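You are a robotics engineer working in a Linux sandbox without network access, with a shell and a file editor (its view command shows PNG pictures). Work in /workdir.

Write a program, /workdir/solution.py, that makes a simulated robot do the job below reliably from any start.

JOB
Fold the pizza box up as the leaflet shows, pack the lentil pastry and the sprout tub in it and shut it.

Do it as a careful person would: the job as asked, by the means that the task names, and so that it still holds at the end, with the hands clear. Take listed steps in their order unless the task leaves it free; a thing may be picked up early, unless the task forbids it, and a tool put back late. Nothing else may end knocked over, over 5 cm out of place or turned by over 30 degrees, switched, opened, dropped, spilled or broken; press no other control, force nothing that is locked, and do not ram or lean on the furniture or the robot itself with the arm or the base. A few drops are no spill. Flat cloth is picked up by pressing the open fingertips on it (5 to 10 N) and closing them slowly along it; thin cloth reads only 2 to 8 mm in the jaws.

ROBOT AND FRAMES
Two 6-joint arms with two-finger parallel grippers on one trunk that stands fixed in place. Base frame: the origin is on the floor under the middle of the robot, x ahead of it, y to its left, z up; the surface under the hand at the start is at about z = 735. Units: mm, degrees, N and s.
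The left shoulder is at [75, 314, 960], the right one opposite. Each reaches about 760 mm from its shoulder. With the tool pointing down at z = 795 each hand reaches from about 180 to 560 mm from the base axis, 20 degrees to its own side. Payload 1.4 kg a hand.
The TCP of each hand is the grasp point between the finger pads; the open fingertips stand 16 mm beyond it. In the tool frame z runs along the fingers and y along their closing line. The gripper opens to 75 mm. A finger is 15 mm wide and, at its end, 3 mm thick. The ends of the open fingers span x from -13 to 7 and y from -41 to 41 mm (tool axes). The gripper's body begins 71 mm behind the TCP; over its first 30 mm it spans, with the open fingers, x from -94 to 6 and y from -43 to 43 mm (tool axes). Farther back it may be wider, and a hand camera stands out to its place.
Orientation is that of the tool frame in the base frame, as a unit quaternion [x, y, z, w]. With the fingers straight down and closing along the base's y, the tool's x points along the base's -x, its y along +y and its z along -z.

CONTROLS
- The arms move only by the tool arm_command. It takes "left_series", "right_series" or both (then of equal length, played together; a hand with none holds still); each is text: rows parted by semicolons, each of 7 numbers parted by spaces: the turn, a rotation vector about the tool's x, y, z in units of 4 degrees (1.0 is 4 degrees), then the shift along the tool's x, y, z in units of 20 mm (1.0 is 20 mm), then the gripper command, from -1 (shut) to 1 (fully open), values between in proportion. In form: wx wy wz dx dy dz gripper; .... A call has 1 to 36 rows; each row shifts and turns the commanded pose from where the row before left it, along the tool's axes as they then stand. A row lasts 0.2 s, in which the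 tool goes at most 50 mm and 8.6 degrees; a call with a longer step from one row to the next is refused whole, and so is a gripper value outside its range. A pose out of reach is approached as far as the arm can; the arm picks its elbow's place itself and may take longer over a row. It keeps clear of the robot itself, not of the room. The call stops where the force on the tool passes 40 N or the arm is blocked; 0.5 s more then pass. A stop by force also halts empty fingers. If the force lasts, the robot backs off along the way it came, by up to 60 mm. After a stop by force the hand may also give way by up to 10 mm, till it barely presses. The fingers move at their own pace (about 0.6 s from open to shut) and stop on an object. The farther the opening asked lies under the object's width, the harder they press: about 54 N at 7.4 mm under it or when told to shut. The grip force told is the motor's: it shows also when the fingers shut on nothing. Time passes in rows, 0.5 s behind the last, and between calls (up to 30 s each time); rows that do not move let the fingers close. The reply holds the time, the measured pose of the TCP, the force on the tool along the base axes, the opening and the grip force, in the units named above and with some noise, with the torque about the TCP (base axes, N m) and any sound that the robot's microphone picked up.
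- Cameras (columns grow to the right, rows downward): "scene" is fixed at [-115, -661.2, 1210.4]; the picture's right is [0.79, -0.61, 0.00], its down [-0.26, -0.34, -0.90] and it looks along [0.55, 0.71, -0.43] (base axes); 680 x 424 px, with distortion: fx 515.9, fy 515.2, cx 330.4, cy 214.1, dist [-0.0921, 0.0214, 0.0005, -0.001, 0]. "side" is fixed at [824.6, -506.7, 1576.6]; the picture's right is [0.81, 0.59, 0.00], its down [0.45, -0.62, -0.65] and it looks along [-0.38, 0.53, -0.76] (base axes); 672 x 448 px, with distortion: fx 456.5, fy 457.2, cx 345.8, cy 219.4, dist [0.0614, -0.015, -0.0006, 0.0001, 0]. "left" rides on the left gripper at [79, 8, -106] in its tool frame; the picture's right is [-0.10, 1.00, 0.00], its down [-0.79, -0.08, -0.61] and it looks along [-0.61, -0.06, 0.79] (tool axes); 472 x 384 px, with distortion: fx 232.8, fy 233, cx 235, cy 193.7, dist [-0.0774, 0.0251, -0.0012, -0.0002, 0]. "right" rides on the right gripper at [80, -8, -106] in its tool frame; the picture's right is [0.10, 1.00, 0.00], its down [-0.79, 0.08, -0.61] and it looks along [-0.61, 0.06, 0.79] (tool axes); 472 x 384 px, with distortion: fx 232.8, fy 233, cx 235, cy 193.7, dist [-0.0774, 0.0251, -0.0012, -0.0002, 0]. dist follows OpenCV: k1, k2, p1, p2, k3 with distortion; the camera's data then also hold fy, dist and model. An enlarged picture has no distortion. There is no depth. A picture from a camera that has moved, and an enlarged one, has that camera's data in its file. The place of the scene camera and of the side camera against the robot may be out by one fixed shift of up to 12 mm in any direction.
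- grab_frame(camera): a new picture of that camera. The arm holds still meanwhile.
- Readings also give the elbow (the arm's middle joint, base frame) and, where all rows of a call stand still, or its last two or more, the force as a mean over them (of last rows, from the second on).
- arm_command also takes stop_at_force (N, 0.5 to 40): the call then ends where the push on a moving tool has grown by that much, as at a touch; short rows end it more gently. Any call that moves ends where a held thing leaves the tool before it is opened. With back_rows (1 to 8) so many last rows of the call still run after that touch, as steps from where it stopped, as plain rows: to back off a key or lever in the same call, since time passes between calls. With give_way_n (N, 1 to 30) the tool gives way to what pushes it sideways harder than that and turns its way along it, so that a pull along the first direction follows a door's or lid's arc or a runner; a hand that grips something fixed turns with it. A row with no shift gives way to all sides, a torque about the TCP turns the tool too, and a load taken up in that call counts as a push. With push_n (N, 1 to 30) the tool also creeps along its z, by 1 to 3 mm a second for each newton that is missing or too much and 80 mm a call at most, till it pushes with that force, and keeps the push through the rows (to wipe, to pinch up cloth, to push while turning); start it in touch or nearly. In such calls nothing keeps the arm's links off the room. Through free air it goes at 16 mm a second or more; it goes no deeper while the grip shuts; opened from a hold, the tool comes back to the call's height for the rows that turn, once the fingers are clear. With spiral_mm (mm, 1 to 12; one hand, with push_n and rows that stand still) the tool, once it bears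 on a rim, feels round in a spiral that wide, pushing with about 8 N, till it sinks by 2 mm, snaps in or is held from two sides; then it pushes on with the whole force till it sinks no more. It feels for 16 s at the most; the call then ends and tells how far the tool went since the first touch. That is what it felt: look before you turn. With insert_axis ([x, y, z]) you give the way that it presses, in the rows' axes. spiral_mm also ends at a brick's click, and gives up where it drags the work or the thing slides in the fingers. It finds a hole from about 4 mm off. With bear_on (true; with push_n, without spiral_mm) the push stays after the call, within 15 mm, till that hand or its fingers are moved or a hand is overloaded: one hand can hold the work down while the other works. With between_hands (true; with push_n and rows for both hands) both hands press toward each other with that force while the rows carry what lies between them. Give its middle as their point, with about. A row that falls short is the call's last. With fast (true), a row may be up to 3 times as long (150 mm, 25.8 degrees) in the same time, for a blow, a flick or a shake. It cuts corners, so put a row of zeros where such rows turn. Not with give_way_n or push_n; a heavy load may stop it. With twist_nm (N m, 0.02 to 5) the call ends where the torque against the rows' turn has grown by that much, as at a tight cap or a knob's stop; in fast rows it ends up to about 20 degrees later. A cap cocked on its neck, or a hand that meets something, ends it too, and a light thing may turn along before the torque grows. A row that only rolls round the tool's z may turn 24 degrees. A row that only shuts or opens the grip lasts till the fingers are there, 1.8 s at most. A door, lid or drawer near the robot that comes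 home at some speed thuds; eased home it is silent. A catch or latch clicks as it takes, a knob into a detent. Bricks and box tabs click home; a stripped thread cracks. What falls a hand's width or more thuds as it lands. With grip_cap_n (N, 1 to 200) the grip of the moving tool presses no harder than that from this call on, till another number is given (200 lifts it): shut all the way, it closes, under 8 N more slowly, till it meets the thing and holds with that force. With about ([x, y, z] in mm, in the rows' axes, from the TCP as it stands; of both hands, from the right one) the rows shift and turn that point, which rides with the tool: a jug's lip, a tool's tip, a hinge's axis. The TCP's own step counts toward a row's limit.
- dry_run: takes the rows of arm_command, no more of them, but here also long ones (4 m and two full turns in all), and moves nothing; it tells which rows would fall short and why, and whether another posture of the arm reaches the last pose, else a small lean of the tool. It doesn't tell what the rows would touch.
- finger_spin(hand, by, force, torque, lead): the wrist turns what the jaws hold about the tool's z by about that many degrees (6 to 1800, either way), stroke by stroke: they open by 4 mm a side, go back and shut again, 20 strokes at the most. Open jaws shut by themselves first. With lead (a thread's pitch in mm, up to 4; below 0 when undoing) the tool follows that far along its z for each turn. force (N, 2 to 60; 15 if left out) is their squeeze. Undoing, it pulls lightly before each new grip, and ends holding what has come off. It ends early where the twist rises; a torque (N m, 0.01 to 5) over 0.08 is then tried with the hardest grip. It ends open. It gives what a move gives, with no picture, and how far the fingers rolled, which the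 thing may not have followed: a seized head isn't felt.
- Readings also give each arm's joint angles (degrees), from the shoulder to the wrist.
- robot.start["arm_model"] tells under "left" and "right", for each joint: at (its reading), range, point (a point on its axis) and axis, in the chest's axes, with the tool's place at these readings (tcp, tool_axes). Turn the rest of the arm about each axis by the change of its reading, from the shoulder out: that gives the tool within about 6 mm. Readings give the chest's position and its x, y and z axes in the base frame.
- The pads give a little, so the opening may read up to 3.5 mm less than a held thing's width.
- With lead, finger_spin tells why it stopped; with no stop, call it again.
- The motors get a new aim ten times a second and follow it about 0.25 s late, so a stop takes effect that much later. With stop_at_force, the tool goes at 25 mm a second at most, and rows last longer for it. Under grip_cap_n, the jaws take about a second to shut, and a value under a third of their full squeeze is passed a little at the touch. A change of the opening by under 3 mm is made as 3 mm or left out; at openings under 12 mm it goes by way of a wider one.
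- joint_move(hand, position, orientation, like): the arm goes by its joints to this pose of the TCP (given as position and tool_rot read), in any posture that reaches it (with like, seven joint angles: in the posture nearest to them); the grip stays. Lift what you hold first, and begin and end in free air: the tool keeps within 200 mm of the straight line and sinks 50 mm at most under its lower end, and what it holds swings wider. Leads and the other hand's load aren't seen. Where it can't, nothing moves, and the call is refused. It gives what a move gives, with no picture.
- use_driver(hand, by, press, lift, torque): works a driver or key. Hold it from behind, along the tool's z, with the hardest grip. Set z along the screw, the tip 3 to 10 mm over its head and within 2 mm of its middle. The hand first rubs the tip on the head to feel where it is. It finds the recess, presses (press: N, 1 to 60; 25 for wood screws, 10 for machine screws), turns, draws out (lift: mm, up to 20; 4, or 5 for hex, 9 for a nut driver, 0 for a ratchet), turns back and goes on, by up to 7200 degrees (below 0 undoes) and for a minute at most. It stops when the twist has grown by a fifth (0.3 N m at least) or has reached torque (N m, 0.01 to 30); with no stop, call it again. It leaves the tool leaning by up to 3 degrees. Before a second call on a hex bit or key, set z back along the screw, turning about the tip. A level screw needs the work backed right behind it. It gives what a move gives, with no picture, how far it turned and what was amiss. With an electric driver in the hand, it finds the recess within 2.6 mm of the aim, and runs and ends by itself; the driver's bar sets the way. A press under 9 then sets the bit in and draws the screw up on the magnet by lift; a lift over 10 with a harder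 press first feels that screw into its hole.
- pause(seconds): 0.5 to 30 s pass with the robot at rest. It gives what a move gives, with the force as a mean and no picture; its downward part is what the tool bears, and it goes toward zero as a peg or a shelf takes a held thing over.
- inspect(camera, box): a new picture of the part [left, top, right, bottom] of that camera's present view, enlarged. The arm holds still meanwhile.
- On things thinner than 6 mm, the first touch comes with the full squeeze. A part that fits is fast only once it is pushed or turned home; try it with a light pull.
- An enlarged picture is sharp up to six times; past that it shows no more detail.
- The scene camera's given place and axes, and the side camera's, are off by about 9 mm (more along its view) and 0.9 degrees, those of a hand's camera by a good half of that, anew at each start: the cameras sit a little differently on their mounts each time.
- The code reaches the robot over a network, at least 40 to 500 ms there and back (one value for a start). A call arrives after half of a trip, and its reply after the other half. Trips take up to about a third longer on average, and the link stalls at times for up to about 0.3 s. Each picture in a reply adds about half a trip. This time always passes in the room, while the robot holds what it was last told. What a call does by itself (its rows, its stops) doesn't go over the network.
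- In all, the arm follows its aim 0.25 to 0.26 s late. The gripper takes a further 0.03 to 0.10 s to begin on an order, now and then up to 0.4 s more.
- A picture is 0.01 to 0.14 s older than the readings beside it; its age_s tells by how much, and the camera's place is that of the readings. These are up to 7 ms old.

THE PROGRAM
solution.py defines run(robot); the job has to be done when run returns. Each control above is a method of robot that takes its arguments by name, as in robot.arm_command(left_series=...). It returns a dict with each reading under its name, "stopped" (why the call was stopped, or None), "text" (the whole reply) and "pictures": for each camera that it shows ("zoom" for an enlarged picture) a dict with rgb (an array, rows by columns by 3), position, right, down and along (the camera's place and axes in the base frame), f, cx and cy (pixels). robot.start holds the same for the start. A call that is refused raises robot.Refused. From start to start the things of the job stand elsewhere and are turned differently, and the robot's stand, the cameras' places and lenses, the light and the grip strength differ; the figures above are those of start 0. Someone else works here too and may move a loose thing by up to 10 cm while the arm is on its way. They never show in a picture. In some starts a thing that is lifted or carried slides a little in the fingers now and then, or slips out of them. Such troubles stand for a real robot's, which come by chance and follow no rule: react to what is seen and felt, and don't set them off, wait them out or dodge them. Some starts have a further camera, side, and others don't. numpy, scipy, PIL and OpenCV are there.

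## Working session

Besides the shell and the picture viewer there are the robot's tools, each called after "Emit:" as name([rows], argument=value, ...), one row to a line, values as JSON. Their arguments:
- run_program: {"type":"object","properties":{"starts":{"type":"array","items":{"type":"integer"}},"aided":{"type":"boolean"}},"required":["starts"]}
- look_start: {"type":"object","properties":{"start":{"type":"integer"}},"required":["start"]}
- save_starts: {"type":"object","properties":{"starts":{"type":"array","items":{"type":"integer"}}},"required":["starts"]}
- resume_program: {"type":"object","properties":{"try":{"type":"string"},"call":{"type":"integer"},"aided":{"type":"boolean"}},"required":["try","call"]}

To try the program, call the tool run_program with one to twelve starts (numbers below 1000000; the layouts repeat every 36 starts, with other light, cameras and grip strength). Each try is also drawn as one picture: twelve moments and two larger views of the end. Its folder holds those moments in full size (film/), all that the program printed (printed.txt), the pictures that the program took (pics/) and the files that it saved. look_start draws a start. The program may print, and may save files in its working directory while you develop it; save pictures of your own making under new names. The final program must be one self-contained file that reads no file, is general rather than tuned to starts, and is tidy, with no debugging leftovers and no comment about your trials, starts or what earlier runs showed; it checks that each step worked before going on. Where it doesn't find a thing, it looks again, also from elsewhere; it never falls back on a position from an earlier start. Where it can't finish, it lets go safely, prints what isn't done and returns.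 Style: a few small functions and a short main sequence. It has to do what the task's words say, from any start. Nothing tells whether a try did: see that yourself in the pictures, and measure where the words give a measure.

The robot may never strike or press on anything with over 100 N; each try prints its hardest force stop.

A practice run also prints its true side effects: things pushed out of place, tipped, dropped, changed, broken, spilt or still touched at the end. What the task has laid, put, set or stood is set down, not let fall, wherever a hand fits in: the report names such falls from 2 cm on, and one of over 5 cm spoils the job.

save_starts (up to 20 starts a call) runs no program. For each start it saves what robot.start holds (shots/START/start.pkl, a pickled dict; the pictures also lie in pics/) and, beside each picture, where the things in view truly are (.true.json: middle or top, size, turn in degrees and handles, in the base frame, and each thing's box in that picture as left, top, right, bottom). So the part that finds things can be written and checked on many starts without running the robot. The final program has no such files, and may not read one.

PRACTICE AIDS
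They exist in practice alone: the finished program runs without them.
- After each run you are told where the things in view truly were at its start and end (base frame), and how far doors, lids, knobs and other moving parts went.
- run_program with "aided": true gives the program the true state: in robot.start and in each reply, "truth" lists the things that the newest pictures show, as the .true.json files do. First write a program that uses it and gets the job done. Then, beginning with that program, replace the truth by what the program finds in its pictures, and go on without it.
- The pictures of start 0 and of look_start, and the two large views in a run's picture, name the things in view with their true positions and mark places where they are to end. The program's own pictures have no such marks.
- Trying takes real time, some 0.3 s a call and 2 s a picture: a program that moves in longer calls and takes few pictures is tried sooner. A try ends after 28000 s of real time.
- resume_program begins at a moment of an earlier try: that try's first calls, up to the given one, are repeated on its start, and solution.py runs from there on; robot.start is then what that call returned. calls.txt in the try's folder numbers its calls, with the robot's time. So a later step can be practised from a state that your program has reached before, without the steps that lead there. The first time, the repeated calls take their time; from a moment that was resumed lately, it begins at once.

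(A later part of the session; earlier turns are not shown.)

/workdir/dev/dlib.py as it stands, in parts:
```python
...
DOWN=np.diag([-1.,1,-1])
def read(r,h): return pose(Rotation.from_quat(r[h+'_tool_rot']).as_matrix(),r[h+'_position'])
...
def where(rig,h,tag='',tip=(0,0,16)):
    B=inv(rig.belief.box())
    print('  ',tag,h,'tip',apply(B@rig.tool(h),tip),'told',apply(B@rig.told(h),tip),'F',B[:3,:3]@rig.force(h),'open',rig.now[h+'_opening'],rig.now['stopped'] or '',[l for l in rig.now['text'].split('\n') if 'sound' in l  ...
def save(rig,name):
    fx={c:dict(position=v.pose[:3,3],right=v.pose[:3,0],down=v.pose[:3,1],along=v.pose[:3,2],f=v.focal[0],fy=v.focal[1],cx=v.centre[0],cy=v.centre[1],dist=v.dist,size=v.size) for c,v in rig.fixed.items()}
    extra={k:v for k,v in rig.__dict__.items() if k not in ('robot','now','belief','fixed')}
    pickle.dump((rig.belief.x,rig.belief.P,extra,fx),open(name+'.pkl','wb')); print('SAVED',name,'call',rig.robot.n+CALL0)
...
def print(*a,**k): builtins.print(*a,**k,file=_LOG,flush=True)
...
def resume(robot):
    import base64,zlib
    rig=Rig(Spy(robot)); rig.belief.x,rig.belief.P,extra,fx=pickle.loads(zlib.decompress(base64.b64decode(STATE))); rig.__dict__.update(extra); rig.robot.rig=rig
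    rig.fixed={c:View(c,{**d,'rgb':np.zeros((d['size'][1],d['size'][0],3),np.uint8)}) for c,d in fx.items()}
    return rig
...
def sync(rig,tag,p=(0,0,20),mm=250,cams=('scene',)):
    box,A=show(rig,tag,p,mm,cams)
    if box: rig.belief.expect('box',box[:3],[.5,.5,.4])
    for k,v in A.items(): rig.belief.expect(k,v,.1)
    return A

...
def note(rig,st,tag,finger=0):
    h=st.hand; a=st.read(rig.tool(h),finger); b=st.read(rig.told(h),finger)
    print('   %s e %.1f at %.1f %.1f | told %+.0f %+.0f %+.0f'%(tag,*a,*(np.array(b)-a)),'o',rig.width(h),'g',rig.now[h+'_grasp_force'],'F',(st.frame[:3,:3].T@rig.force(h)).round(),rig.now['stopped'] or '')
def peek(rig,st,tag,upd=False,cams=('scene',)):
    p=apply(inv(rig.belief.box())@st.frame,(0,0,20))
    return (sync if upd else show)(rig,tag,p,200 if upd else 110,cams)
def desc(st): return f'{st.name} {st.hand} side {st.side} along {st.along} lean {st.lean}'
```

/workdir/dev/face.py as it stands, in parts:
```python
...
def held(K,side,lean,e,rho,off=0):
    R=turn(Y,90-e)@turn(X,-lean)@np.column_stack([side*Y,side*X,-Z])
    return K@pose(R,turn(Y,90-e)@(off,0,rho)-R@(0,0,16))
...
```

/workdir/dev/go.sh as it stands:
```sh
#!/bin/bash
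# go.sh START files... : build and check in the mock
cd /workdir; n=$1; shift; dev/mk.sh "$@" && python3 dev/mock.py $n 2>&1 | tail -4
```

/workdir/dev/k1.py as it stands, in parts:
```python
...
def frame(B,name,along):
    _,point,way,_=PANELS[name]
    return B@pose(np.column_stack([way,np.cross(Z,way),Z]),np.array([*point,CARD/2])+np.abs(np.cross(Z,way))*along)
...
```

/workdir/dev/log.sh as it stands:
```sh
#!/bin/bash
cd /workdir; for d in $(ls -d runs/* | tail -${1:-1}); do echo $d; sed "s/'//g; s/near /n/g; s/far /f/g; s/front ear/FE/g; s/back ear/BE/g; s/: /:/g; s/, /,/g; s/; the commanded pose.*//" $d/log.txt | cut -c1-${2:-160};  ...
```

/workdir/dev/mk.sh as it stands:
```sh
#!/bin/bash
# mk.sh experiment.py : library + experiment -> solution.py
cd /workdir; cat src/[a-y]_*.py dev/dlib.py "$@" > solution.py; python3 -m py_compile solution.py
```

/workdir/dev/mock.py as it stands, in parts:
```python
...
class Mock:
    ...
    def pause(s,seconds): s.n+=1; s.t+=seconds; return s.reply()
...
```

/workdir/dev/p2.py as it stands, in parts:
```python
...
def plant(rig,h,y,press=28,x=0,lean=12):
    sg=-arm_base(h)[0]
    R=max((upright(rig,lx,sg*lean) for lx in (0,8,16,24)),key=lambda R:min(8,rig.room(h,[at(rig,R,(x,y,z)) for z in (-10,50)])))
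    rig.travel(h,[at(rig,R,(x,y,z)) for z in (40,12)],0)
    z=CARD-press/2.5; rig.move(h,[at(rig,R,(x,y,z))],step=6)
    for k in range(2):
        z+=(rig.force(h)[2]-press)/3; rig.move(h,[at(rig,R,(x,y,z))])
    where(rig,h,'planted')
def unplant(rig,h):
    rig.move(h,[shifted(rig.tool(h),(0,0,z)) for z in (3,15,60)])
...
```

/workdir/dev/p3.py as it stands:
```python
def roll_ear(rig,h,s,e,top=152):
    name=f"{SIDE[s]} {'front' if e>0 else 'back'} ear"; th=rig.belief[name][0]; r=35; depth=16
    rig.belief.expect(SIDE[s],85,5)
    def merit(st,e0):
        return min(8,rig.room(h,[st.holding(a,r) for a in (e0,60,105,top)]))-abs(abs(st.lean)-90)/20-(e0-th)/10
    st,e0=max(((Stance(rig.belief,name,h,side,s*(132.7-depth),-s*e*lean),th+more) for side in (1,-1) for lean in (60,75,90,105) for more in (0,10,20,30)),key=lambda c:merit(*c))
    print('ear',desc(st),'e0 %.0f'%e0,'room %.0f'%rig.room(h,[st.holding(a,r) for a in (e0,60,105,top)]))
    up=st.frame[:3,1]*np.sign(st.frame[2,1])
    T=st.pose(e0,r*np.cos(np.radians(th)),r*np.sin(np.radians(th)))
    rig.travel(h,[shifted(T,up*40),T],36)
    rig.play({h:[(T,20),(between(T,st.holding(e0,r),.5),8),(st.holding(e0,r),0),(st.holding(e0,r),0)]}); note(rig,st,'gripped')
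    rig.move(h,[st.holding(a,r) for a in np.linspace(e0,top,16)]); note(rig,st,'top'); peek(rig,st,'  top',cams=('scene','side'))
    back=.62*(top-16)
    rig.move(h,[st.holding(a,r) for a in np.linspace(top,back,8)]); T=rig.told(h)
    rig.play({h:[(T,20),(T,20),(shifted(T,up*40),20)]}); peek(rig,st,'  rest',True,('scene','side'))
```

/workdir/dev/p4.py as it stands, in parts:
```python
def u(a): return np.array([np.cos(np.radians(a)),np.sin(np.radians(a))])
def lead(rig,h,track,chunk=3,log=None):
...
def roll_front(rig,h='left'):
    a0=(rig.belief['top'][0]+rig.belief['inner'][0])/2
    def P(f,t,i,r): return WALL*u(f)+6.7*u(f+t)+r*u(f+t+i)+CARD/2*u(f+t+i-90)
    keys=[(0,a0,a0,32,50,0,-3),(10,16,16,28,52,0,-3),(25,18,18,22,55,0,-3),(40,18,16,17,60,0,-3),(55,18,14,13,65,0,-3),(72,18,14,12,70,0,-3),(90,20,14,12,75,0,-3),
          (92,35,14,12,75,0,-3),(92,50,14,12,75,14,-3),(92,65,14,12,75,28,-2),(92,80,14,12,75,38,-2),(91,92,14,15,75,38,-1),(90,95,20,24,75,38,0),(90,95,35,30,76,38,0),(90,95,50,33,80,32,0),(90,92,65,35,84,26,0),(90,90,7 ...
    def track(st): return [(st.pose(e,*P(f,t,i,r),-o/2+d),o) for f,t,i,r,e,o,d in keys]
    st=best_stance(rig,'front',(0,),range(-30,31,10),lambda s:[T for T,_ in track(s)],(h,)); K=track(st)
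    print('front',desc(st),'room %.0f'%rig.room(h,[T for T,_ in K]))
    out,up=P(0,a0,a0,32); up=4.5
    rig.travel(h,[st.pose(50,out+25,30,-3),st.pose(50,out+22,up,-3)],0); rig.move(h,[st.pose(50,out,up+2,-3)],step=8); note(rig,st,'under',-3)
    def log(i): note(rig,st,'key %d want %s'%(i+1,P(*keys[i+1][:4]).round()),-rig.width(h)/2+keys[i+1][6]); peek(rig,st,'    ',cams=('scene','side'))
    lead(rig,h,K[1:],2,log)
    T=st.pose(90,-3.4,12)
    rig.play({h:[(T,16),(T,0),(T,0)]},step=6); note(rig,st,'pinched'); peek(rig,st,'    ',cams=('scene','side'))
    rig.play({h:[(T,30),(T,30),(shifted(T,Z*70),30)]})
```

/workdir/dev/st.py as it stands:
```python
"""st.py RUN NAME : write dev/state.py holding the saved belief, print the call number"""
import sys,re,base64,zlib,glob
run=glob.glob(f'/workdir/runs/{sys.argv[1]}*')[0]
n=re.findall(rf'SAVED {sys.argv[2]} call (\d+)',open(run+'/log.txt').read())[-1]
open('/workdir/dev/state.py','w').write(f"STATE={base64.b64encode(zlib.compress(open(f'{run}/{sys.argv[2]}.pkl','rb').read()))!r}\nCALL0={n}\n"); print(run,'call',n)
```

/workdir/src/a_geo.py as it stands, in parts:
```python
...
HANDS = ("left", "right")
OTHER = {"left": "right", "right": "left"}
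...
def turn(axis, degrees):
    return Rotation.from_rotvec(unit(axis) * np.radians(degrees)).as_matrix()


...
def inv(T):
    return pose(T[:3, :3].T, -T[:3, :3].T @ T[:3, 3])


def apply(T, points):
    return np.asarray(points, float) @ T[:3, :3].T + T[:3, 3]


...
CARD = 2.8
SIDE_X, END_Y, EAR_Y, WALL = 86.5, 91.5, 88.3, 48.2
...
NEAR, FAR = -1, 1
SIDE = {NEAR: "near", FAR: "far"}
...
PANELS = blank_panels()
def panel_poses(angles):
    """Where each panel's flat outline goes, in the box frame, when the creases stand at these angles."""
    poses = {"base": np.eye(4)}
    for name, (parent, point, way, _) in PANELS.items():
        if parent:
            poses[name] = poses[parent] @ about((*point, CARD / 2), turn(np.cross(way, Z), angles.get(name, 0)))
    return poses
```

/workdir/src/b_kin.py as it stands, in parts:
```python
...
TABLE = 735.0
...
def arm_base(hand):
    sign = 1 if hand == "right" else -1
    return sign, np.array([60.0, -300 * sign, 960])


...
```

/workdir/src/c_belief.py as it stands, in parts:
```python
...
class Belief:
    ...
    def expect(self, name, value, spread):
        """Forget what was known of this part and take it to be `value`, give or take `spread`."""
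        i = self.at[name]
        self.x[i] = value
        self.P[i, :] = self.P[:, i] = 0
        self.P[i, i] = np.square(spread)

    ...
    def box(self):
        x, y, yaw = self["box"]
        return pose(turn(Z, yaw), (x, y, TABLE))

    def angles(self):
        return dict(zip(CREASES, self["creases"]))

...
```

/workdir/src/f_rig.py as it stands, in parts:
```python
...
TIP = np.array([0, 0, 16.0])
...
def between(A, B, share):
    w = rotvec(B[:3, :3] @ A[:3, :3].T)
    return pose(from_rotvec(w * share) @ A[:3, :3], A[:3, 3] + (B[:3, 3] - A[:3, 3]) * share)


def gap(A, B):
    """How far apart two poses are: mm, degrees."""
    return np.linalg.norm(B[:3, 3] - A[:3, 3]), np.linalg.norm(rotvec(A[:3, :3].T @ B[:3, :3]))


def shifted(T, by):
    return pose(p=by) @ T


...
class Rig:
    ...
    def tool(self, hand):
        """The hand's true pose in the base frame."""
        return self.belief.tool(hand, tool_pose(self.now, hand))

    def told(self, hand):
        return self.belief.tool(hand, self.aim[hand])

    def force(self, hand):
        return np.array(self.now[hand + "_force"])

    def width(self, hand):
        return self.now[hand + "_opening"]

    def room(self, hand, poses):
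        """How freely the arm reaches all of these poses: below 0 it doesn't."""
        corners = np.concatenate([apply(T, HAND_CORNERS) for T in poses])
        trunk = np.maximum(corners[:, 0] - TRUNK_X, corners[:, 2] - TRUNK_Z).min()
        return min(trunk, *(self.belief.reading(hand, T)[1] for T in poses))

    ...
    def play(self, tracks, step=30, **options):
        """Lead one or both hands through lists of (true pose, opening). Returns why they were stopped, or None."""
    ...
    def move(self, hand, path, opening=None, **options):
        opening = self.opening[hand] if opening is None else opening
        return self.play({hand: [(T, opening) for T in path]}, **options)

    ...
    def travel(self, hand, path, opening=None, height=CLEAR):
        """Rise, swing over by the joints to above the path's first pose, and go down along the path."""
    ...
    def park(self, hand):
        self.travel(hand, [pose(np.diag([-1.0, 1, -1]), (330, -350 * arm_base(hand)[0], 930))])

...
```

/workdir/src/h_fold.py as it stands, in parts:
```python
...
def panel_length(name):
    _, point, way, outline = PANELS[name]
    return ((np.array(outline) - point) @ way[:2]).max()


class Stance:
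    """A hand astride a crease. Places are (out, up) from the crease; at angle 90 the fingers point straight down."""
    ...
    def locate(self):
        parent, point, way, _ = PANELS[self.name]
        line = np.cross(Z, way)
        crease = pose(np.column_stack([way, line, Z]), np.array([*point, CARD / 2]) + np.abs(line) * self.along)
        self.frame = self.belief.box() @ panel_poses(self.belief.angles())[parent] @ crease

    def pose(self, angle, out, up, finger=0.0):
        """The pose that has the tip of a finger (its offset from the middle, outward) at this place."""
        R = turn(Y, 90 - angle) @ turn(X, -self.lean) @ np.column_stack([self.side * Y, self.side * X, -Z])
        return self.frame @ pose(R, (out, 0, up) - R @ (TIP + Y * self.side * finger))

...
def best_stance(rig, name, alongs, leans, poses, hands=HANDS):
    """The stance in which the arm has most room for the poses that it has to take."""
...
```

Emit:
resume_program(try="036_start32", call=347, aided=true)

```text
start 32: the program ran to its end; ended at 524 s after 42 calls; force stops 3, the hardest at 48 N; side effects: none; picture: runs/039_start32/film.png
truly, at the start (base frame, mm): pizza box middle [417.0, -25.0, 736.0], turned 175.0 degrees; lentil pastry middle [325.0, 228.0, 749.0], turned -87.0 degrees; pizza box inside top [417.0, -26.0, 738.0], turned 175.0 degrees; sprout tub middle [452.0, 219.0, 752.0], turned -93.0 degrees; pizza box right back ear middle [297.0, -129.0, 736.0], turned to 0.0 degrees (shut 90.0, open 0.0); pizza box right side middle [307.0, -14.0, 736.0], turned to 0.0 degrees (shut 90.0, open 0.0); pizza box back wall middle [407.0, -140.0, 736.0], turned to -0.0 degrees (shut 90.0, open 0.0); pizza box right lid wing middle [296.0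, -244.0, 736.0], turned to 0.0 degrees (shut 90.0, open 0.0); pizza box right front ear middle [318.0, 102.0, 736.0], turned to -0.0 degrees (shut 90.0, open 0.0); pizza box inner wall middle [433.0, 145.0, 736.0], turned to 0.0 degrees (shut 90.0, open 0.0); pizza box lid middle [396.0, -250.0, 736.0], turned to 0.0 degrees (shut 90.0, open 0.0); pizza box front wall middle [428.0, 91.0, 736.0], turned to -0.0 degrees (shut 90.0, open 0.0); pizza box wall top middle [431.0, 118.0, 736.0], turned to -0.0 degrees (shut 90.0, open 0.0); pizza box left back ear middle [517.0, -150.0, 736.0], turned to 0.0 degrees (shut 90.0, open 0.0); pizza box left side middle [528.0, -35.0, 736.0], turned to 0.0 degrees (shut 90.0, open 0.0); pizza box left lid wing middle [496.0, -263.0, 736.0], turned to 0.0 degrees (shut 90.0, open 0.0)
truly, at the end (base frame, mm): pizza box middle [373.0, -110.0, 736.0], turned -174.0 degrees; lentil pastry middle [325.0, 228.0, 749.0], turned -87.0 degrees; pizza box inside top [373.0, -111.0, 738.0], turned -174.0 degrees; sprout tub middle [452.0, 219.0, 752.0], turned -93.0 degrees; pizza box right lid wing middle [297.0, -348.0, 737.0], turned to 0.2 degrees (shut 90.0, open 0.0); pizza box lid middle [397.0, -335.0, 736.0], turned to 0.0 degrees (shut 90.0, open 0.0); pizza box right back ear middle [317.0, -210.0, 766.0], turned to 78.3 degrees (shut 90.0, open 0.0); pizza box lid flap middle [408.0, -440.0, 737.0], turned to 0.1 degrees (shut 90.0, open 0.0); pizza box back wall middle [385.0, -225.0, 736.0], turned to -0.0 degrees (shut 90.0, open 0.0); pizza box left back ear middle [448.0, -196.0, 766.0], turned to 78.6 degrees (shut 90.0, open 0.0); pizza box left lid wing middle [497.0, -327.0, 737.0], turned to 0.4 degrees (shut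 90.0, open 0.0); pizza box right side middle [281.0, -119.0, 760.0], turned to 77.6 degrees (shut 90.0, open 0.0); pizza box left side middle [464.0, -100.0, 760.0], turned to 77.6 degrees (shut 90.0, open 0.0); pizza box inner wall middle [360.0, 7.0, 806.0], turned to 14.5 degrees (shut 90.0, open 0.0); pizza box right front ear middle [299.0, -23.0, 766.0], turned to 79.1 degrees (shut 90.0, open 0.0); pizza box wall top middle [360.0, 9.0, 779.0], turned to 28.1 degrees (shut 90.0, open 0.0)
truly, parts that move: pizza box right back ear turns from 90 (shut) to 0 (open) degrees: 0 at the start, 0 to 78.4 on the way, 78.3 at the end; pizza box right side turns from 90 (shut) to 0 (open) degrees: 0 at the start, 0 to 81.1 on the way, 77.6 at the end; pizza box back wall turns from 90 (shut) to 0 (open) degrees: -0 at the start, -0 to 0.1 on the way, -0 at the end; pizza box right lid wing turns from 90 (shut) to 0 (open) degrees: 0 at the start, 0 to 0.2 on the way, 0.2 at the end; pizza box right front ear turns from 90 (shut) to 0 (open) degrees: -0 at the start, -0 to 126.1 on the way, 79.1 at the end; pizza box inner wall turns from 90 (shut) to 0 (open) degrees: 0 at the start, 0 to 31.7 on the way, 14.5 at the end; pizza box lid turns from 90 (shut) to 0 (open) degrees: 0 at the start, -0.1 to 0 on the way, 0 at the end; pizza box front wall turns from 90 (shut) to 0 (open) degrees: -0 at the start, -0.1 to 96.3 on the way, 54.8 at the end
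```

```bash
cd /workdir; dev/log.sh 1 200
```

```text
runs/039_start32
start [380,-71,5,736,0] {fBE:79,nBE:78,far:84,near:81,nFE:78,fFE:66,top:5,inner:10}
front front left side 1 along 0 lean 0 room 43
   under e 52.2 at 95.4 2.0 | told -2 -9 +5 o 0.0 g 39.3 F [8. 3. 4.] 
   key 2 want [60. 44.] e 56.9 at 67.9 39.9 | told -2 -7 +4 o 0.0 g 39.3 F [ 4. -5. -1.] 
     [380,-70,5,736,0] {inner:32,top:24,front:9,fBE:79,nBE:78,far:84,near:81,fFE:66,nFE:78}
   key 4 want [32. 59.] e 67.1 at 36.3 58.6 | told -2 -10 +3 o 0.0 g 39.5 F [5. 2. 4.] 
     [380,-70,5,736,0] {inner:30,top:26,front:39,nBE:78,fBE:79,fFE:71,nFE:78,near:81,far:77}
   key 6 want [-8. 65.] e 76.0 at -10.5 68.1 | told -1 -6 -0 o 0.0 g 38.8 F [-1. -2.  1.] 
     [380,-70,5,736,0] {inner:19,top:16,front:88,fFE:89,nFE:89,nBE:78,fBE:79,near:78,far:76}
   key 8 want [-17.  58.] e 75.5 at -20.6 62.4 | told -0 -3 -4 o 14.0 g 0.0 F [2. 2. 7.] 
     [380,-70,5,736,0] {inner:26,top:24,front:94,fFE:105,nFE:107,nBE:78,fBE:79,near:78,far:76}
   key 10 want [-20.  49.] e 73.5 at -27.6 54.5 | told +1 +3 -8 o 37.8 g 0.2 F [ 1. -3. 10.] 
     [380,-70,5,736,0] {top:40,inner:30,front:96,fFE:117,nFE:124,nBE:78,fBE:79,near:77,far:76}
   key 12 want [-29.  39.] e 73.0 at -27.3 49.4 | told +2 +0 -17 o 37.8 g 0.1 F [12. -1. 29.] 
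     [380,-70,5,736,0] {top:43,inner:30,front:96,fFE:119,nFE:126,nBE:78,fBE:79,near:76,far:77}
   # 27 stopped in row 3 (left hand):the force on the tool passed its limit at 47 N (the readings are from after the stop)
   key 14 want [-27.  21.] e 72.4 at -29.6 52.7 | told +0 +0 +0 o 38.2 g 0.7 F [ 4. -1. 12.] stopped in row 3 (left hand):the force on the tool passed its limit at 47 N (the readings are from after th
     [377,-72,5,736,0] {top:46,inner:28,front:96,fFE:121,nFE:120,fBE:79,nBE:78,far:76,near:77}
   # 30 stopped in row 6 (left hand):the force on the tool passed its limit at 46 N (the readings are from after the stop)
   pinched e 80.6 at -18.1 49.9 | told +0 +0 +0 o 15.8 g 0.6 F [ 2. -3. 15.] stopped in row 6 (left hand):the force on the tool passed its limit at 46 N (the readings are from after the stop)
     [376,-73,5,736,0] {top:51,inner:24,front:96,fFE:125,nFE:124,fBE:79,nBE:78,far:77,near:77}
   # 33 stopped in row 3 (left hand):the force on the tool passed its limit at 48 N (the readings are from after the stop)
end [373,-110,6,736,0] {nBE:78,fBE:79,near:78,far:78,inner:14,nFE:79,top:28}
SAVED front call 389
```

```bash
cd /workdir; cat > dev/p5.py <<'EOF'
def pinch_fold(rig,name,alongs,top=162,hands=HANDS,hold=5,press=18):
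    th=rig.belief[name][0]; L=panel_length(name); e=116; d=u(e-90); edge=L*u(th)
    a=min(44,(70-edge@d)/d[0])
    e1=122; d1=u(e1-90); w=u(top); n=u(top-90)
    o1=(CARD/2+a*n[0]-CARD/2*n[1])/(d1@n)
    st=best_stance(rig,name,alongs,range(-20,21,10),lambda s:[s.pose(e,-a,up,-37) for up in (-8,40)]+[s.pose(e1,-a,-8,-o1/2)],hands); h=st.hand
    print('pinch',desc(st),'from %.0f a %.0f o %.0f'%(th,a,o1),'room %.0f'%rig.room(h,[st.pose(e1,-a,-8,-o1/2)]))
    T=lambda e,up,o,k=0: st.pose(e,*(np.array([-a,CARD/2+up])+k*u(e)),-o/2)
    rig.travel(h,[T(e,4,75,30),T(e,4,75,4)],75)
    up=-press/2.4; rig.move(h,[T(e,up,75)],step=6); up+=(rig.force(h)[2]-press)/2.5; note(rig,st,'planted',-37.5)
    K=[(T(ee,up,o),o) for ee,o in zip(np.linspace(e,e1,14),np.linspace(75,o1,14))]
    rig.play({h:K}); note(rig,st,'top',-rig.width(h)/2); peek(rig,st,'  top',cams=('scene','side'))
    rig.robot.pause(seconds=hold)
    rig.play({h:K[::-2]+[K[0],(T(e,4,75),75),(T(e,4,75,50),75)]}); peek(rig,st,'  rest',True,('scene','side'))
def edge_lift(rig,h='left',top=45):
    st=best_stance(rig,'front',(0,),(0,),lambda s:[s.pose(90,100,0)],(h,))
    def E(f,deep): b=min(f,12)*.6; return (WALL*u(f)+6.7*u(f+b)+(45.3-deep)*u(f+2*b))
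    T=lambda p: st.pose(90,*p,-3)
    rig.travel(h,[T((104,30)),T((104,6))],0); rig.move(h,[T((104,-4))],step=4); note(rig,st,'down',-3)
    rig.move(h,[T((87,z)) for z in (-4,-3,-2,-1,0,1,2,3,4,6,8)]); note(rig,st,'bit',-3); peek(rig,st,'  bit',cams=('scene','side'))
    rig.move(h,[T(E(f,11)+(0,1)) for f in np.linspace(6,top,10)]); note(rig,st,'top',-3); peek(rig,st,'  top',cams=('scene','side'))
    rig.move(h,[T(E(f,d)) for f,d in ((35,8),(27,4),(20,0),(18,-12))]); peek(rig,st,'  rest',True,('scene','side'))
EOF
python3 - <<'EOF'
s=open('dev/p3.py').read()
s=s.replace("top=152","top=162").replace("r=35; depth=16","r=42; depth=17").replace("rig.belief.expect(SIDE[s],85,5)","rig.belief.expect(SIDE[s],87,5)").replace("    back=.62*(top-16)","    rig.robot.pause(seconds=5); back=.62*(top-16)")
open('dev/p3.py','w').write(s)
s=open('dev/p4.py').read()
s=s.replace("(0,a0,a0,32,50,0,-3),(10,16,16,28,52,0,-3),(25,18,18,22,55,0,-3),","(f0,a0,a0,30,55,0,-3),(f0+5,10,10,26,55,0,-3),(30,14,14,22,57,0,-3),").replace("(40,18,16,17","(42,14,14,17").replace("(55,18,14","(57,14,14").replace("(72,18,14","(73,14,14").replace("(90,20,14","(88,18,14").replace("(92,35","(90,35").replace("(92,50","(90,50").replace("(92,65","(90,65").replace("(92,80","(90,80").replace("(91,92","(90,92")
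s=s.replace("    def P(f,t,i,r)","    f0=rig.belief['front'][0]\n    def P(f,t,i,r)")
i=s.index("    out,up=P(0"); j=s.index("    def log")
s=s[:i]+"    out,up=P(f0,a0,a0,30); up=max(5,up-12)\n    rig.travel(h,[st.pose(55,out+35,up+20,-3),st.pose(55,out+25,up,-3)],0); rig.move(h,[st.pose(55,out,up+4,-3)],step=8); note(rig,st,'under',-3)\n"+s[j:]
open('dev/p4.py','w').write(s)
EOF
cat > dev/e18.py <<'EOF'
def run(robot):
    rig=resume(robot); sync(rig,'start',cams=('scene','side'))
    for s in ('far','near'): pinch_fold(rig,s,(-30,0,30),hands=('right',))
    save(rig,'walls')
    for e,holder,y in ((-1,'left',165),(1,'right',-220)):
        plant(rig,holder,y,press=18)
        for s in (NEAR,FAR): roll_ear(rig,OTHER[holder],s,e)
        unplant(rig,holder); rig.park(holder)
    sync(rig,'ears',cams=('scene','side')); rig.park('left'); plant(rig,'right',-30,press=27,lean=20); save(rig,'ears')
    edge_lift(rig); save(rig,'held')
    roll_front(rig); unplant(rig,'right'); rig.park('right'); rig.park('left'); sync(rig,'end',cams=('scene','side')); save(rig,'front')
EOF
python3 dev/st.py 035 slid; dev/go.sh 32 dev/state.py dev/p[1-5].py dev/e18.py; grep -E "^(ear|pinch|pry|front)" /tmp/mock/log.txt | cut -c1-150
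```

```text
/workdir/runs/035_start32 call 187
mock ok 152 calls 226 s
pinch far right side -1 along 0 lean 0 from 81 a 44 o 18 room 63
pinch near right side 1 along -30 lean 0 from 77 a 44 o 18 room 9
ear near back ear right side -1 along -115.69999999999999 lean -90 e0 -1 room 16
ear far back ear right side -1 along 115.69999999999999 lean 90 e0 -1 room 29
ear near front ear left side 1 along -115.69999999999999 lean 75 e0 19 room 11
ear far front ear left side 1 along 115.69999999999999 lean -90 e0 -1 room 9
ears None {}
front front left side 1 along 0 lean 0 room 45
```

Emit:
resume_program(try="035_start32", call=187, aided=true)

```text
start 32: the program ran to its end; ended at 515 s after 169 calls; force stops 2, the hardest at 46 N; side effects: none; picture: runs/040_start32/film.png
truly, at the start (base frame, mm): pizza box middle [417.0, -25.0, 736.0], turned 175.0 degrees; lentil pastry middle [325.0, 228.0, 749.0], turned -87.0 degrees; pizza box inside top [417.0, -26.0, 738.0], turned 175.0 degrees; sprout tub middle [452.0, 219.0, 752.0], turned -93.0 degrees; pizza box right back ear middle [297.0, -129.0, 736.0], turned to 0.0 degrees (shut 90.0, open 0.0); pizza box right side middle [307.0, -14.0, 736.0], turned to 0.0 degrees (shut 90.0, open 0.0); pizza box back wall middle [407.0, -140.0, 736.0], turned to -0.0 degrees (shut 90.0, open 0.0); pizza box right lid wing middle [296.0, -244.0, 736.0], turned to 0.0 degrees (shut 90.0, open 0.0); pizza box right front ear middle [318.0, 102.0, 736.0], turned to -0.0 degrees (shut 90.0, open 0.0); pizza box inner wall middle [433.0, 145.0, 736.0], turned to 0.0 degrees (shut 90.0, open 0.0); pizza box lid middle [396.0, -250.0, 736.0], turned to 0.0 degrees (shut 90.0, open 0.0); pizza box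 front wall middle [428.0, 91.0, 736.0], turned to -0.0 degrees (shut 90.0, open 0.0); pizza box wall top middle [431.0, 118.0, 736.0], turned to -0.0 degrees (shut 90.0, open 0.0); pizza box left back ear middle [517.0, -150.0, 736.0], turned to 0.0 degrees (shut 90.0, open 0.0); pizza box left side middle [528.0, -35.0, 736.0], turned to 0.0 degrees (shut 90.0, open 0.0); pizza box left lid wing middle [496.0, -263.0, 736.0], turned to 0.0 degrees (shut 90.0, open 0.0)
truly, at the end (base frame, mm): pizza box middle [367.0, -63.0, 737.0], turned -177.0 degrees; lentil pastry middle [325.0, 228.0, 749.0], turned -87.0 degrees; pizza box inside top [367.0, -65.0, 738.0], turned -177.0 degrees; sprout tub middle [452.0, 219.0, 752.0], turned -93.0 degrees; pizza box lid flap middle [384.0, -395.0, 737.0], turned to 0.1 degrees (shut 90.0, open 0.0); pizza box lid middle [379.0, -289.0, 736.0], turned to 0.0 degrees (shut 90.0, open 0.0); pizza box right lid wing middle [278.0, -297.0, 737.0], turned to 0.2 degrees (shut 90.0, open 0.0); pizza box left lid wing middle [479.0, -287.0, 737.0], turned to 0.4 degrees (shut 90.0, open 0.0); pizza box right back ear middle [300.0, -155.0, 770.0], turned to 90.0 degrees (shut 90.0, open 0.0); pizza box back wall middle [373.0, -179.0, 737.0], turned to -0.0 degrees (shut 90.0, open 0.0); pizza box left back ear middle [442.0, -147.0, 769.0], turned to 91.8 degrees (shut 90.0, open 0.0); pizza box right side middle [270.0, -68.0, 758.0], turned to 65.3 degrees (shut 90.0, open 0.0); pizza box wall top middle [361.0, 50.0, 780.0], turned to 85.6 degrees (shut 90.0, open 0.0); pizza box inner wall middle [362.0, 30.0, 798.0], turned to -9.4 degrees (shut 90.0, open 0.0); pizza box front wall middle [362.0, 41.0, 757.0], turned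 to 59.6 degrees (shut 90.0, open 0.0); pizza box left side middle [463.0, -58.0, 759.0], turned to 67.4 degrees (shut 90.0, open 0.0)
truly, parts that move: pizza box right back ear turns from 90 (shut) to 0 (open) degrees: 0 at the start, -1.4 to 160.3 on the way, 90 at the end; pizza box right side turns from 90 (shut) to 0 (open) degrees: 0 at the start, 0 to 122.6 on the way, 65.3 at the end; pizza box back wall turns from 90 (shut) to 0 (open) degrees: -0 at the start, -2.6 to 0.3 on the way, -0 at the end; pizza box right lid wing turns from 90 (shut) to 0 (open) degrees: 0 at the start, 0 to 0.2 on the way, 0.2 at the end; pizza box right front ear turns from 90 (shut) to 0 (open) degrees: -0 at the start, -1 to 169.3 on the way, 98.5 at the end; pizza box inner wall turns from 90 (shut) to 0 (open) degrees: 0 at the start, -34.9 to 10.1 on the way, -9.4 at the end; pizza box lid turns from 90 (shut) to 0 (open) degrees: 0 at the start, -0.2 to 2.1 on the way, 0 at the end; pizza box front wall turns from 90 (shut) to 0 (open) degrees: -0 at the start, -0.7 to 104.5 on the way, 59.6 at the end
```

```bash
cd /workdir; dev/log.sh 1 170 | grep -v gripped
```

```text
runs/040_start32
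start [371,-61,3,736,0] {far:81,near:77}
pinch fright side -1 along 0 lean 0 from 81 a 44 o 18 room 63
   planted e 115.7 at -46.3 0.9 | told +0 +2 -7 o 74.5 g 0.0 F [-8. -1. 20.] 
   top e 125.0 at -31.7 2.8 | told -3 -12 -8 o 17.6 g 0.0 F [ 2. -1.  5.] 
  top [360,-64,4,736,0] {far:121,near:77}
  rest [357,-64,4,737,0] {far:84,near:77}
pinch nright side 1 along 0 lean 0 from 77 a 44 o 18 room 9
   planted e 116.0 at -46.6 1.5 | told +0 +3 -8 o 74.2 g 0.0 F [-0.  1. 11.] 
   top e 125.4 at -31.9 3.0 | told -3 -12 -12 o 17.6 g 0.9 F [4. 1. 6.] 
  top [368,-66,2,736,0] {near:123,far:83}
  rest [370,-67,2,737,0] {near:81,far:83}
SAVED walls call 212
   # 27 left hand out of reach,approached as fas the arm can:row 7 (row 7:the arm would meet the other arm; short by 20.0 mm and 1.0 degrees)
   planted left tip [ -1.9 163.7  -1.5] told [ -0.  165.   -7.5] F [-0.2  3.6 16.9] open 0.0  
ear nBE right side -1 along -115.69999999999999 lean -90 e0 -1 room 16
   top e 161.0 at -41.3 16.3 | told +1 +1 -3 o 1.8 g 57.3 F [-4. -9.  2.] 
  top [371,-67,2,737,0] {nBE:160,near:86,far:83}
  rest [371,-67,2,737,0] {nBE:90,near:81,far:83}
ear fBE right side -1 along 115.69999999999999 lean 90 e0 -1 room 29
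   top e 160.6 at -41.2 14.1 | told +1 +1 -1 o 1.8 g 57.0 F [-0.  4. -2.] 
  top [372,-68,2,737,0] {fBE:161,far:87,nBE:90,near:81}
  rest [372,-68,2,737,0] {fBE:92,far:84,nBE:90,near:81}
   planted right tip [  -0.6 -220.2   -0.8] told [  -0.  -220.    -7.8] F [-0.9 -2.6 16. ] open 0.0  
ear nFE left side 1 along -115.69999999999999 lean 75 e0 19 room 12
   top e 160.6 at -43.5 10.3 | told +1 +4 +3 o 2.2 g 57.2 F [-9.  2.  2.] 
  top [369,-66,3,737,1] {nFE:162,near:88,back:-3,nBE:90,fBE:92}
  rest [369,-66,3,737,0] {nFE:92,near:81,fBE:92}
ear fFE left side 1 along 115.69999999999999 lean -90 e0 -1 room 9
   top e 161.1 at -40.9 13.7 | told +1 +1 -1 o 1.8 g 57.3 F [-6.  0. -5.] 
  top [369,-66,3,737,0] {fFE:161,far:87,fBE:92,nFE:92}
  rest [369,-66,3,737,0] {fFE:90,far:84,nFE:92,fBE:92}
ears [369,-66,3,737,0] {fFE:90,far:84,nFE:92,near:81,fBE:92,nBE:90}
   planted right tip [ -2.6 -28.7  -1.3] told [ -0.  -30.  -12.8] F [ 0.1 -8.2 24.8] open 0.0  
SAVED ears call 303
   down e 90.1 at 105.1 -4.5 | told -0 -1 +1 o 0.0 g 44.1 F [0. 1. 4.] 
   bit e 92.4 at 99.0 4.1 | told -2 -12 +4 o 0.0 g 43.9 F [ 2.  2. -1.] 
  bit [369,-64,3,736,0] {fBE:92,front:3,nBE:90,far:84,near:81,fFE:90,nFE:92}
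   top e 92.6 at 68.6 67.1 | told -3 -13 +3 o 0.0 g 43.3 F [4. 1. 0.] 
  top [369,-64,3,736,0] {inner:8,top:10,fBE:92,nBE:90,front:37,far:84,near:81,fFE:90,nFE:92}
  rest [369,-64,3,736,0] {fBE:92,nBE:90,far:84,front:13,near:81,fFE:90,nFE:92}
SAVED held call 317
front front left side 1 along 0 lean 0 room 45
   under e 57.4 at 91.1 3.2 | told -2 -8 +7 o 0.0 g 43.8 F [6. 2. 3.] 
   key 2 want [59. 47.] e 60.4 at 69.8 39.6 | told -3 -10 +7 o 0.0 g 43.3 F [ 6. -0.  1.] 
     [368,-63,3,736,0] {inner:7,top:8,front:31,fBE:92,nBE:90,far:84,near:81,fFE:90,nFE:92}
   key 4 want [31. 60.] e 66.3 at 27.0 61.6 | told -1 -4 +3 o 0.0 g 43.5 F [3. 2. 1.] 
     [368,-63,3,736,0] {inner:6,top:12,front:61,fBE:92,nBE:90,fFE:90,nFE:92,far:84,near:81}
   key 6 want [-5. 66.] e 76.0 at -4.1 66.6 | told -1 -5 +2 o 0.0 g 43.3 F [4. 4. 2.] 
     [368,-63,3,736,0] {inner:4,top:10,front:88,fBE:92,fFE:90,nBE:90,nFE:92,far:84,near:81}
   key 8 want [-15.  59.] e 77.1 at -12.0 63.3 | told -2 -8 -2 o 13.7 g 0.0 F [ 4. -0.  8.] 
     [368,-63,3,736,0] {inner:7,top:17,front:93,fBE:92,nBE:90,fFE:120,nFE:110,far:82,near:81}
   key 10 want [-19.  50.] e 74.5 at -27.1 54.0 | told +0 +1 -5 o 37.8 g 0.1 F [ 2. -0.  9.] 
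     [368,-63,3,736,0] {top:41,inner:10,front:102,fBE:92,nBE:90,fFE:146,nFE:148,far:72,near:72}
   key 12 want [-29.  39.] e 73.9 at -29.3 46.4 | told +1 +0 -12 o 37.8 g 0.0 F [10. -4. 24.] 
     [368,-63,3,736,0] {top:59,inner:6,front:104,fBE:92,fFE:148,nBE:90,nFE:148,far:72,near:70}
   # 154 stopped in row 3 (left hand):the force on the tool passed its limit at 46 N (the readings are from after the stop)
   key 14 want [-27.  21.] e 73.3 at -30.8 47.8 | told +0 +0 +0 o 31.7 g 0.0 F [ 4. -4. 15.] stopped in row 3 (left hand):the force on the tool passed its limit at 46 N (
     [367,-64,3,736,0] {top:60,inner:5,front:104,fBE:92,fFE:150,nBE:90,nFE:150,far:70,near:70}
   # 157 stopped in row 8 (left hand):the force on the tool passed its limit at 40 N (the readings are from after the stop)
   pinched e 87.8 at -9.6 28.9 | told +0 +0 +0 o 8.6 g 50.4 F [ 3. -5. 20.] stopped in row 8 (left hand):the force on the tool passed its limit at 40 N (the readings are 
     [367,-64,3,736,0] {top:164,front:100,inner:-33,fBE:92,nBE:90,fFE:169,nFE:169,far:64,near:63}
end [367,-63,3,737,0] {nBE:90,fBE:92,near:65,top:86,inner:-9,front:60,far:67}
SAVED front call 356
```

```bash
cd /workdir; cat > src/g_room.py <<'EOF'


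# ---------------------------------------------------------------- keeping clear

BULK = np.array([(-68, 17, -90, 32), (-68, -17, -90, 32), (-20, 17, -90, 32), (-20, -17, -90, 32), (-44, 0, -130, 40),
                 (-44, 0, -180, 55), (85, 0, -112, 26), (40, 0, -125, 15), (-25, 0, -50, 26), (-8, 0, -15, 16)], float)
BLADE = np.array([(x, 0, z) for z in range(8, -60, -8) for x in (6, z - 20)], float)
BOUNDS = np.array([(np.min(panel[3], 0), np.max(panel[3], 0)) for panel in PANELS.values()])


def hands_apart(A, poses):
    """The least gap between a hand at pose A and the other one at any of these poses."""
    a, b = apply(A, BULK[:, :3]), np.array([apply(B, BULK[:, :3]) for B in poses])
    return (np.linalg.norm(a[:, None, None] - b, axis=-1) - BULK[:, 3, None, None] - BULK[:, 3]).min()


def card_distance(belief, points, names):
    """How near these panels each point lies."""
    poses, nearest = panel_poses(belief.angles()), []
    for name, (low, high) in zip(PANELS, BOUNDS):
        if name in names:
            p = apply(inv(belief.box() @ poses[name]), points)
            nearest.append(np.hypot(np.linalg.norm(p[:, :2] - np.clip(p[:, :2], low, high), axis=1), p[:, 2] - CARD / 2))
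    return np.min(nearest, 0, initial=1000)


def card_gap(belief, poses, names):
    """The least gap between the shut hand, at any of these poses, and these panels."""
    parts = np.r_[np.c_[BLADE, np.full(len(BLADE), 5)], BULK[:8]]
    points = np.concatenate([apply(T, parts[:, :3]) for T in poses])
    return (card_distance(belief, points, names) - np.tile(parts[:, 3], len(poses))).min()
EOF
cat > dev/p6.py <<'EOF'
from itertools import product
def standing(b): 
    P=panel_poses(b.angles()); return [n for n in PANELS if P[n][2,2]<.95]
def press_pose(rig,h,spots,others=(),box=None):
    sg=-arm_base(h)[0]; B=rig.belief.box(); up=standing(rig.belief); best=[]
    for spot,yaw,lx,ly in product(spots,(0,-45,45,-90,90),(0,15,30,-15),(0,12,24)):
        R=turn(X,-sg*ly)@turn(Y,-lx)@turn(Z,yaw)@DOWN; U=pose(R,(*spot,CARD)-R@TIP); T=B@U
        cost=np.hypot(lx,ly)/8+abs(yaw)/60+np.hypot(*np.subtract(spot,spots[0]))/15
        if others: cost+=max(0,25-hands_apart(T,others))
        best.append((cost,T,U))
    def full(c):
        cost,T,U=c; poses=[shifted(T,Z*z) for z in (-12,50)]+([box@U] if box is not None else [])
        return cost+max(0,8-rig.room(h,poses))+(max(0,8-card_gap(rig.belief,[T],up)) if up else 0)
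    best.sort(key=lambda c:c[0]); top=(1e9,None)
    for c in best:
        if c[0]>=top[0]: break
        top=min(top,(full(c),c[1]),key=lambda t:t[0])
    T=top[1]; print('press',h,'cost %.1f'%top[0],apply(inv(B)@T,TIP),(inv(B)@T)[:3,2].round(2)*10,(inv(B)@T)[:3,0].round(2)*10,'apart %.0f'%(hands_apart(T,others) if others else 0))
    return T
def press(rig,h,T,force):
    rig.travel(h,[shifted(T,Z*45),shifted(T,Z*10)],0)
    z=-force/2.6; rig.move(h,[shifted(T,Z*z)],step=6)
    for k in range(2):
        z+=(rig.force(h)[2]-force)/3; rig.move(h,[shifted(T,Z*z)])
    where(rig,h,'pressed')
def drag(rig,place):
    goal=pose(turn(Z,place[2]),(*place[:2],TABLE))
    T={h:press_pose(rig,h,[(0,y)],box=goal) for h,y in (('left',115),('right',-170))}
    for h in HANDS: press(rig,h,T[h],14)
    B=rig.belief.box(); held={h:inv(B)@rig.tool(h) for h in HANDS}; off={h:rig.told(h)[:3,3]-rig.tool(h)[:3,3] for h in HANDS}
    n=int(max(gap(B@held[h],goal@held[h])[0] for h in HANDS)/35)+1
    for share in [*np.linspace(0,1,n+1)[1:],1,1]:
        want={h:between(B,goal,share)@held[h] for h in HANDS}
        rig.play({h:[(shifted(want[h],off[h]),0)] for h in HANDS},step=8)
        for h in HANDS:
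            off[h][:2]+=.6*(want[h]-rig.tool(h))[:2,3]; off[h][2]+=(rig.force(h)[2]-14)/4
        print('   drag %.2f'%share,*[((want[h]-rig.tool(h))[:3,3],rig.force(h)) for h in HANDS])
    for h in HANDS: unplant(rig,h)
    rig.belief.expect('box',place,[5,5,3]); sync(rig,'dragged')
def lift_edge(rig,st,L,push,top):
    h=st.hand; T=lambda out,up: st.pose(90,out,up,-3)
    rig.travel(h,[T(L+5,30),T(L+5,6)],0); rig.move(h,[T(L+5,-4.5)],step=4); note(rig,st,'down',-3)
    deep=12
    for k in range(3):
        rig.move(h,[T(L-deep,-3.5)],step=5); F=st.frame[:3,0]@rig.force(h); note(rig,st,'bite %.0f'%deep,-3)
        if F>push-1: break
        deep=min(32,deep+(push-F)*2)
    rig.move(h,[T(L-deep,z) for z in (-2.5,-1.5,-.5,.5,1.5,2.5)]+[T(*(L*u(a)+(-deep,1))) for a in np.arange(4,top,4)]); note(rig,st,'top',-3); peek(rig,st,'  top')
    rig.move(h,[T(*(L*u(a)+(-d,0))) for a,d in ((top-10,deep/2),(top-20,0),(top-22,-20))],step=10); peek(rig,st,'  rest',True)
def wall_path(st,th,top):
    L=panel_length(st.name); P=[]
    for a in np.linspace(th,top,15):
        r=np.interp(a,(25,80),(L-22,L-12)) ; p=r*u(a)+CARD/2*u(a-90)
        if a<90: p=np.array([L*u(a)[0]+CARD/2*u(a)[1],max(5,L*u(a)[1]-11)])
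        P.append(st.pose(90,*p,-3))
    return P
def raise_wall(rig,s):
    name=SIDE[s]; h='right'; L=WALL
    first=best_stance(rig,name,(-40,-20,0,20),(0,-10,10),lambda t:[t.pose(90,L+5,up,-3) for up in (-5,40)],(h,))
    second=max((Stance(rig.belief,name,h,side,-55,lean) for side in (1,-1) for lean in (-25,25)),key=lambda t:min(8,rig.room(h,wall_path(t,20,163)))-t.pose(90,0,0)[1,2]*-10)
    print('wall',desc(first),desc(second),rig.room(h,[first.pose(90,L+5,0,-3)]),rig.room(h,wall_path(second,20,163)))
    others=[first.pose(90,*(L*u(a)-(5,0)),-3) for a in (0,55)]+wall_path(second,20,163)[::2]
    press(rig,'left',press_pose(rig,'left',[(-s*x,first.along+y) for y in (20,40,60) for x in (30,0,50)],others),30); save(rig,name+'0')
    for k in range(3):
        if rig.belief[name][0]>18: break
        first.locate(); lift_edge(rig,first,L,10,58)
        if globals().get('MOCK'): rig.belief.expect(name,24,.1)
    second.locate(); P=wall_path(second,rig.belief[name][0],163); out=second.frame[:3,0]
    rig.travel(h,[shifted(P[0],out*6+Z*25),shifted(P[0],out*6)],0)
    lead(rig,h,[(T,0) for T in P+P[-1:]],4,lambda i:(note(rig,second,'key',-3),peek(rig,second,'   ')))
    rig.robot.pause(seconds=4); rig.move(h,P[-2:5:-1]+[shifted(P[6],out*8+Z*40)],step=15); peek(rig,second,'  rest',True)
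    unplant(rig,'left'); rig.park('right')
EOF
cat > dev/e20.py <<'EOF'
def run(robot):
    rig=resume(robot); sync(rig,'start')
    drag(rig,(372,-62,0)); rig.park('right'); save(rig,'dragged')
    for s in (NEAR,FAR): raise_wall(rig,s)
    rig.park('left'); sync(rig,'end',cams=('scene','side')); save(rig,'walls')
EOF
python3 dev/st.py 032 cal; time dev/go.sh 32 dev/state.py dev/p[1-6].py dev/e20.py; grep -E "^(press|wall)" /tmp/mock/log.txt | cut -c1-190
```

```text
/workdir/runs/032_start32 call 26
mock ok 94 calls 144 s
press left cost 0.0 [ -0.  115.    2.8] [  0.   0. -10.] [-10.  -0.   0.] apart 0
press right cost 0.0 [  -0.  -170.     2.8] [  0.   0. -10.] [-10.  -0.   0.] apart 0
wall near right side 1 along -20 lean 0 near right side 1 along -55 lean 25 21.30000000000001 26.843447406414754
press left cost 3.4 [30.  40.   2.8] [  0.   0. -10.] [-7.1  7.1  0. ] apart 27
wall far right side 1 along -20 lean 0 far right side 1 along -55 lean -25 7.886045080947596 17.59009249008166
press left cost 2.2 [-30.   -0.    2.8] [ 0.  -2.1 -9.8] [-7.1 -6.9  1.5] apart 32
real	0m0.914s
user	0m0.981s
sys	0m0.070s
```

Emit:
resume_program(try="032_start32", call=26, aided=true)

```text
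start 32: the program crashed; ended at 75 s after 36 calls; force stops 0; side effects: pie box is still touched; picture: runs/041_start32/film.png
truly, at the start (base frame, mm): pizza box middle [417.0, -25.0, 736.0], turned 175.0 degrees; lentil pastry middle [325.0, 228.0, 749.0], turned -87.0 degrees; pizza box inside top [417.0, -26.0, 738.0], turned 175.0 degrees; sprout tub middle [452.0, 219.0, 752.0], turned -93.0 degrees; pizza box right back ear middle [297.0, -129.0, 736.0], turned to 0.0 degrees (shut 90.0, open 0.0); pizza box right side middle [307.0, -14.0, 736.0], turned to 0.0 degrees (shut 90.0, open 0.0); pizza box back wall middle [407.0, -140.0, 736.0], turned to -0.0 degrees (shut 90.0, open 0.0); pizza box right lid wing middle [296.0, -244.0, 736.0], turned to 0.0 degrees (shut 90.0, open 0.0); pizza box right front ear middle [318.0, 102.0, 736.0], turned to -0.0 degrees (shut 90.0, open 0.0); pizza box inner wall middle [433.0, 145.0, 736.0], turned to 0.0 degrees (shut 90.0, open 0.0); pizza box lid middle [396.0, -250.0, 736.0], turned to 0.0 degrees (shut 90.0, open 0.0); pizza box front wall middle [428.0, 91.0, 736.0], turned to -0.0 degrees (shut 90.0, open 0.0); pizza box wall top middle [431.0, 118.0, 736.0], turned to -0.0 degrees (shut 90.0, open 0.0); pizza box left back ear middle [517.0, -150.0, 736.0], turned to 0.0 degrees (shut 90.0, open 0.0); pizza box left side middle [528.0, -35.0, 736.0], turned to 0.0 degrees (shut 90.0, open 0.0); pizza box left lid wing middle [496.0, -263.0, 736.0], turned to 0.0 degrees (shut 90.0, open 0.0)
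truly, at the end (base frame, mm): pizza box middle [382.0, -52.0, 736.0], turned 178.0 degrees; lentil pastry middle [325.0, 228.0, 749.0], turned -87.0 degrees; pizza box inside top [382.0, -54.0, 738.0], turned 178.0 degrees; sprout tub middle [452.0, 219.0, 752.0], turned -93.0 degrees; pizza box front wall middle [385.0, 63.0, 737.0], turned to 0.1 degrees (shut 90.0, open 0.0); pizza box wall top middle [386.0, 91.0, 737.0], turned to 0.7 degrees (shut 90.0, open 0.0); pizza box left front ear middle [496.0, 62.0, 737.0], turned to 0.1 degrees (shut 90.0, open 0.0); pizza box left side middle [493.0, -55.0, 737.0], turned to 0.1 degrees (shut 90.0, open 0.0); pizza box inner wall middle [387.0, 118.0, 737.0], turned to -0.0 degrees (shut 90.0, open 0.0); pizza box right front ear middle [275.0, 68.0, 737.0], turned to 0.1 degrees (shut 90.0, open 0.0); pizza box right side middle [272.0, -49.0, 737.0], turned to 0.1 degrees (shut 90.0, open 0.0); pizza box right back ear middle [269.0, -164.0, 737.0], turned to 0.0 degrees (shut 90.0, open 0.0); pizza box back wall middle [379.0, -168.0, 737.0], turned to 0.1 degrees (shut 90.0, open 0.0); pizza box left back ear middle [490.0, -171.0, 737.0], turned to 0.0 degrees (shut 90.0, open 0.0); pizza box right lid wing middle [275.0, -279.0, 737.0], turned to 0.3 degrees (shut 90.0, open 0.0); pizza box lid middle [376.0, -279.0, 737.0], turned to -0.1 degrees (shut 90.0, open 0.0)
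truly, parts that move: pizza box right back ear turns from 90 (shut) to 0 (open) degrees: 0 at the start, 0 to 0 on the way, 0 at the end; pizza box right side turns from 90 (shut) to 0 (open) degrees: 0 at the start, 0 to 0.1 on the way, 0.1 at the end; pizza box back wall turns from 90 (shut) to 0 (open) degrees: -0 at the start, -0.2 to 0.1 on the way, 0.1 at the end; pizza box right lid wing turns from 90 (shut) to 0 (open) degrees: 0 at the start, 0 to 0.3 on the way, 0.3 at the end; pizza box right front ear turns from 90 (shut) to 0 (open) degrees: -0 at the start, -0 to 0.1 on the way, 0.1 at the end; pizza box inner wall turns from 90 (shut) to 0 (open) degrees: 0 at the start, 0 to 0 on the way, -0 at the end; pizza box lid turns from 90 (shut) to 0 (open) degrees: 0 at the start, -0.1 to 0.2 on the way, -0.1 at the end; pizza box front wall turns from 90 (shut) to 0 (open) degrees: -0 at the start, -0 to 0.1 on the way, 0.1 at the end
Traceback (most recent call last):
  File "solution.py", line 963, in run
    for s in (NEAR,FAR): raise_wall(rig,s)
                         ~~~~~~~~~~^^^^^^^
  File "solution.py", line 953, in raise_wall
    first.locate(); lift_edge(rig,first,L,10,58)
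                    ~~~~~~~~~^^^^^^^^^^^^^^^^^^^
  File "solution.py", line 929, in lift_edge
    rig.travel(h,[T(L+5,30),T(L+5,6)],0); rig.move(h,[T(L+5,-4.5)],step=4); note(rig,st,'down',-3)
    ~~~~~~~~~~^^^^^^^^^^^^^^^^^^^^^^^^^^
  File "solution.py", line 536, in travel
    self.go(hand, swing + [above, path[0]], opening, step=40)
    ~~~~~~~^^^^^^^^^^^^^^^^^^^^^^^^^^^^^^^^^^^^^^^^^^^^^^^^^^
  File "solution.py", line 518, in go
    raise Trouble(f"the {hand} hand did not get where it has to go")
<run_path>.Trouble: the right hand did not get where it has to go
```

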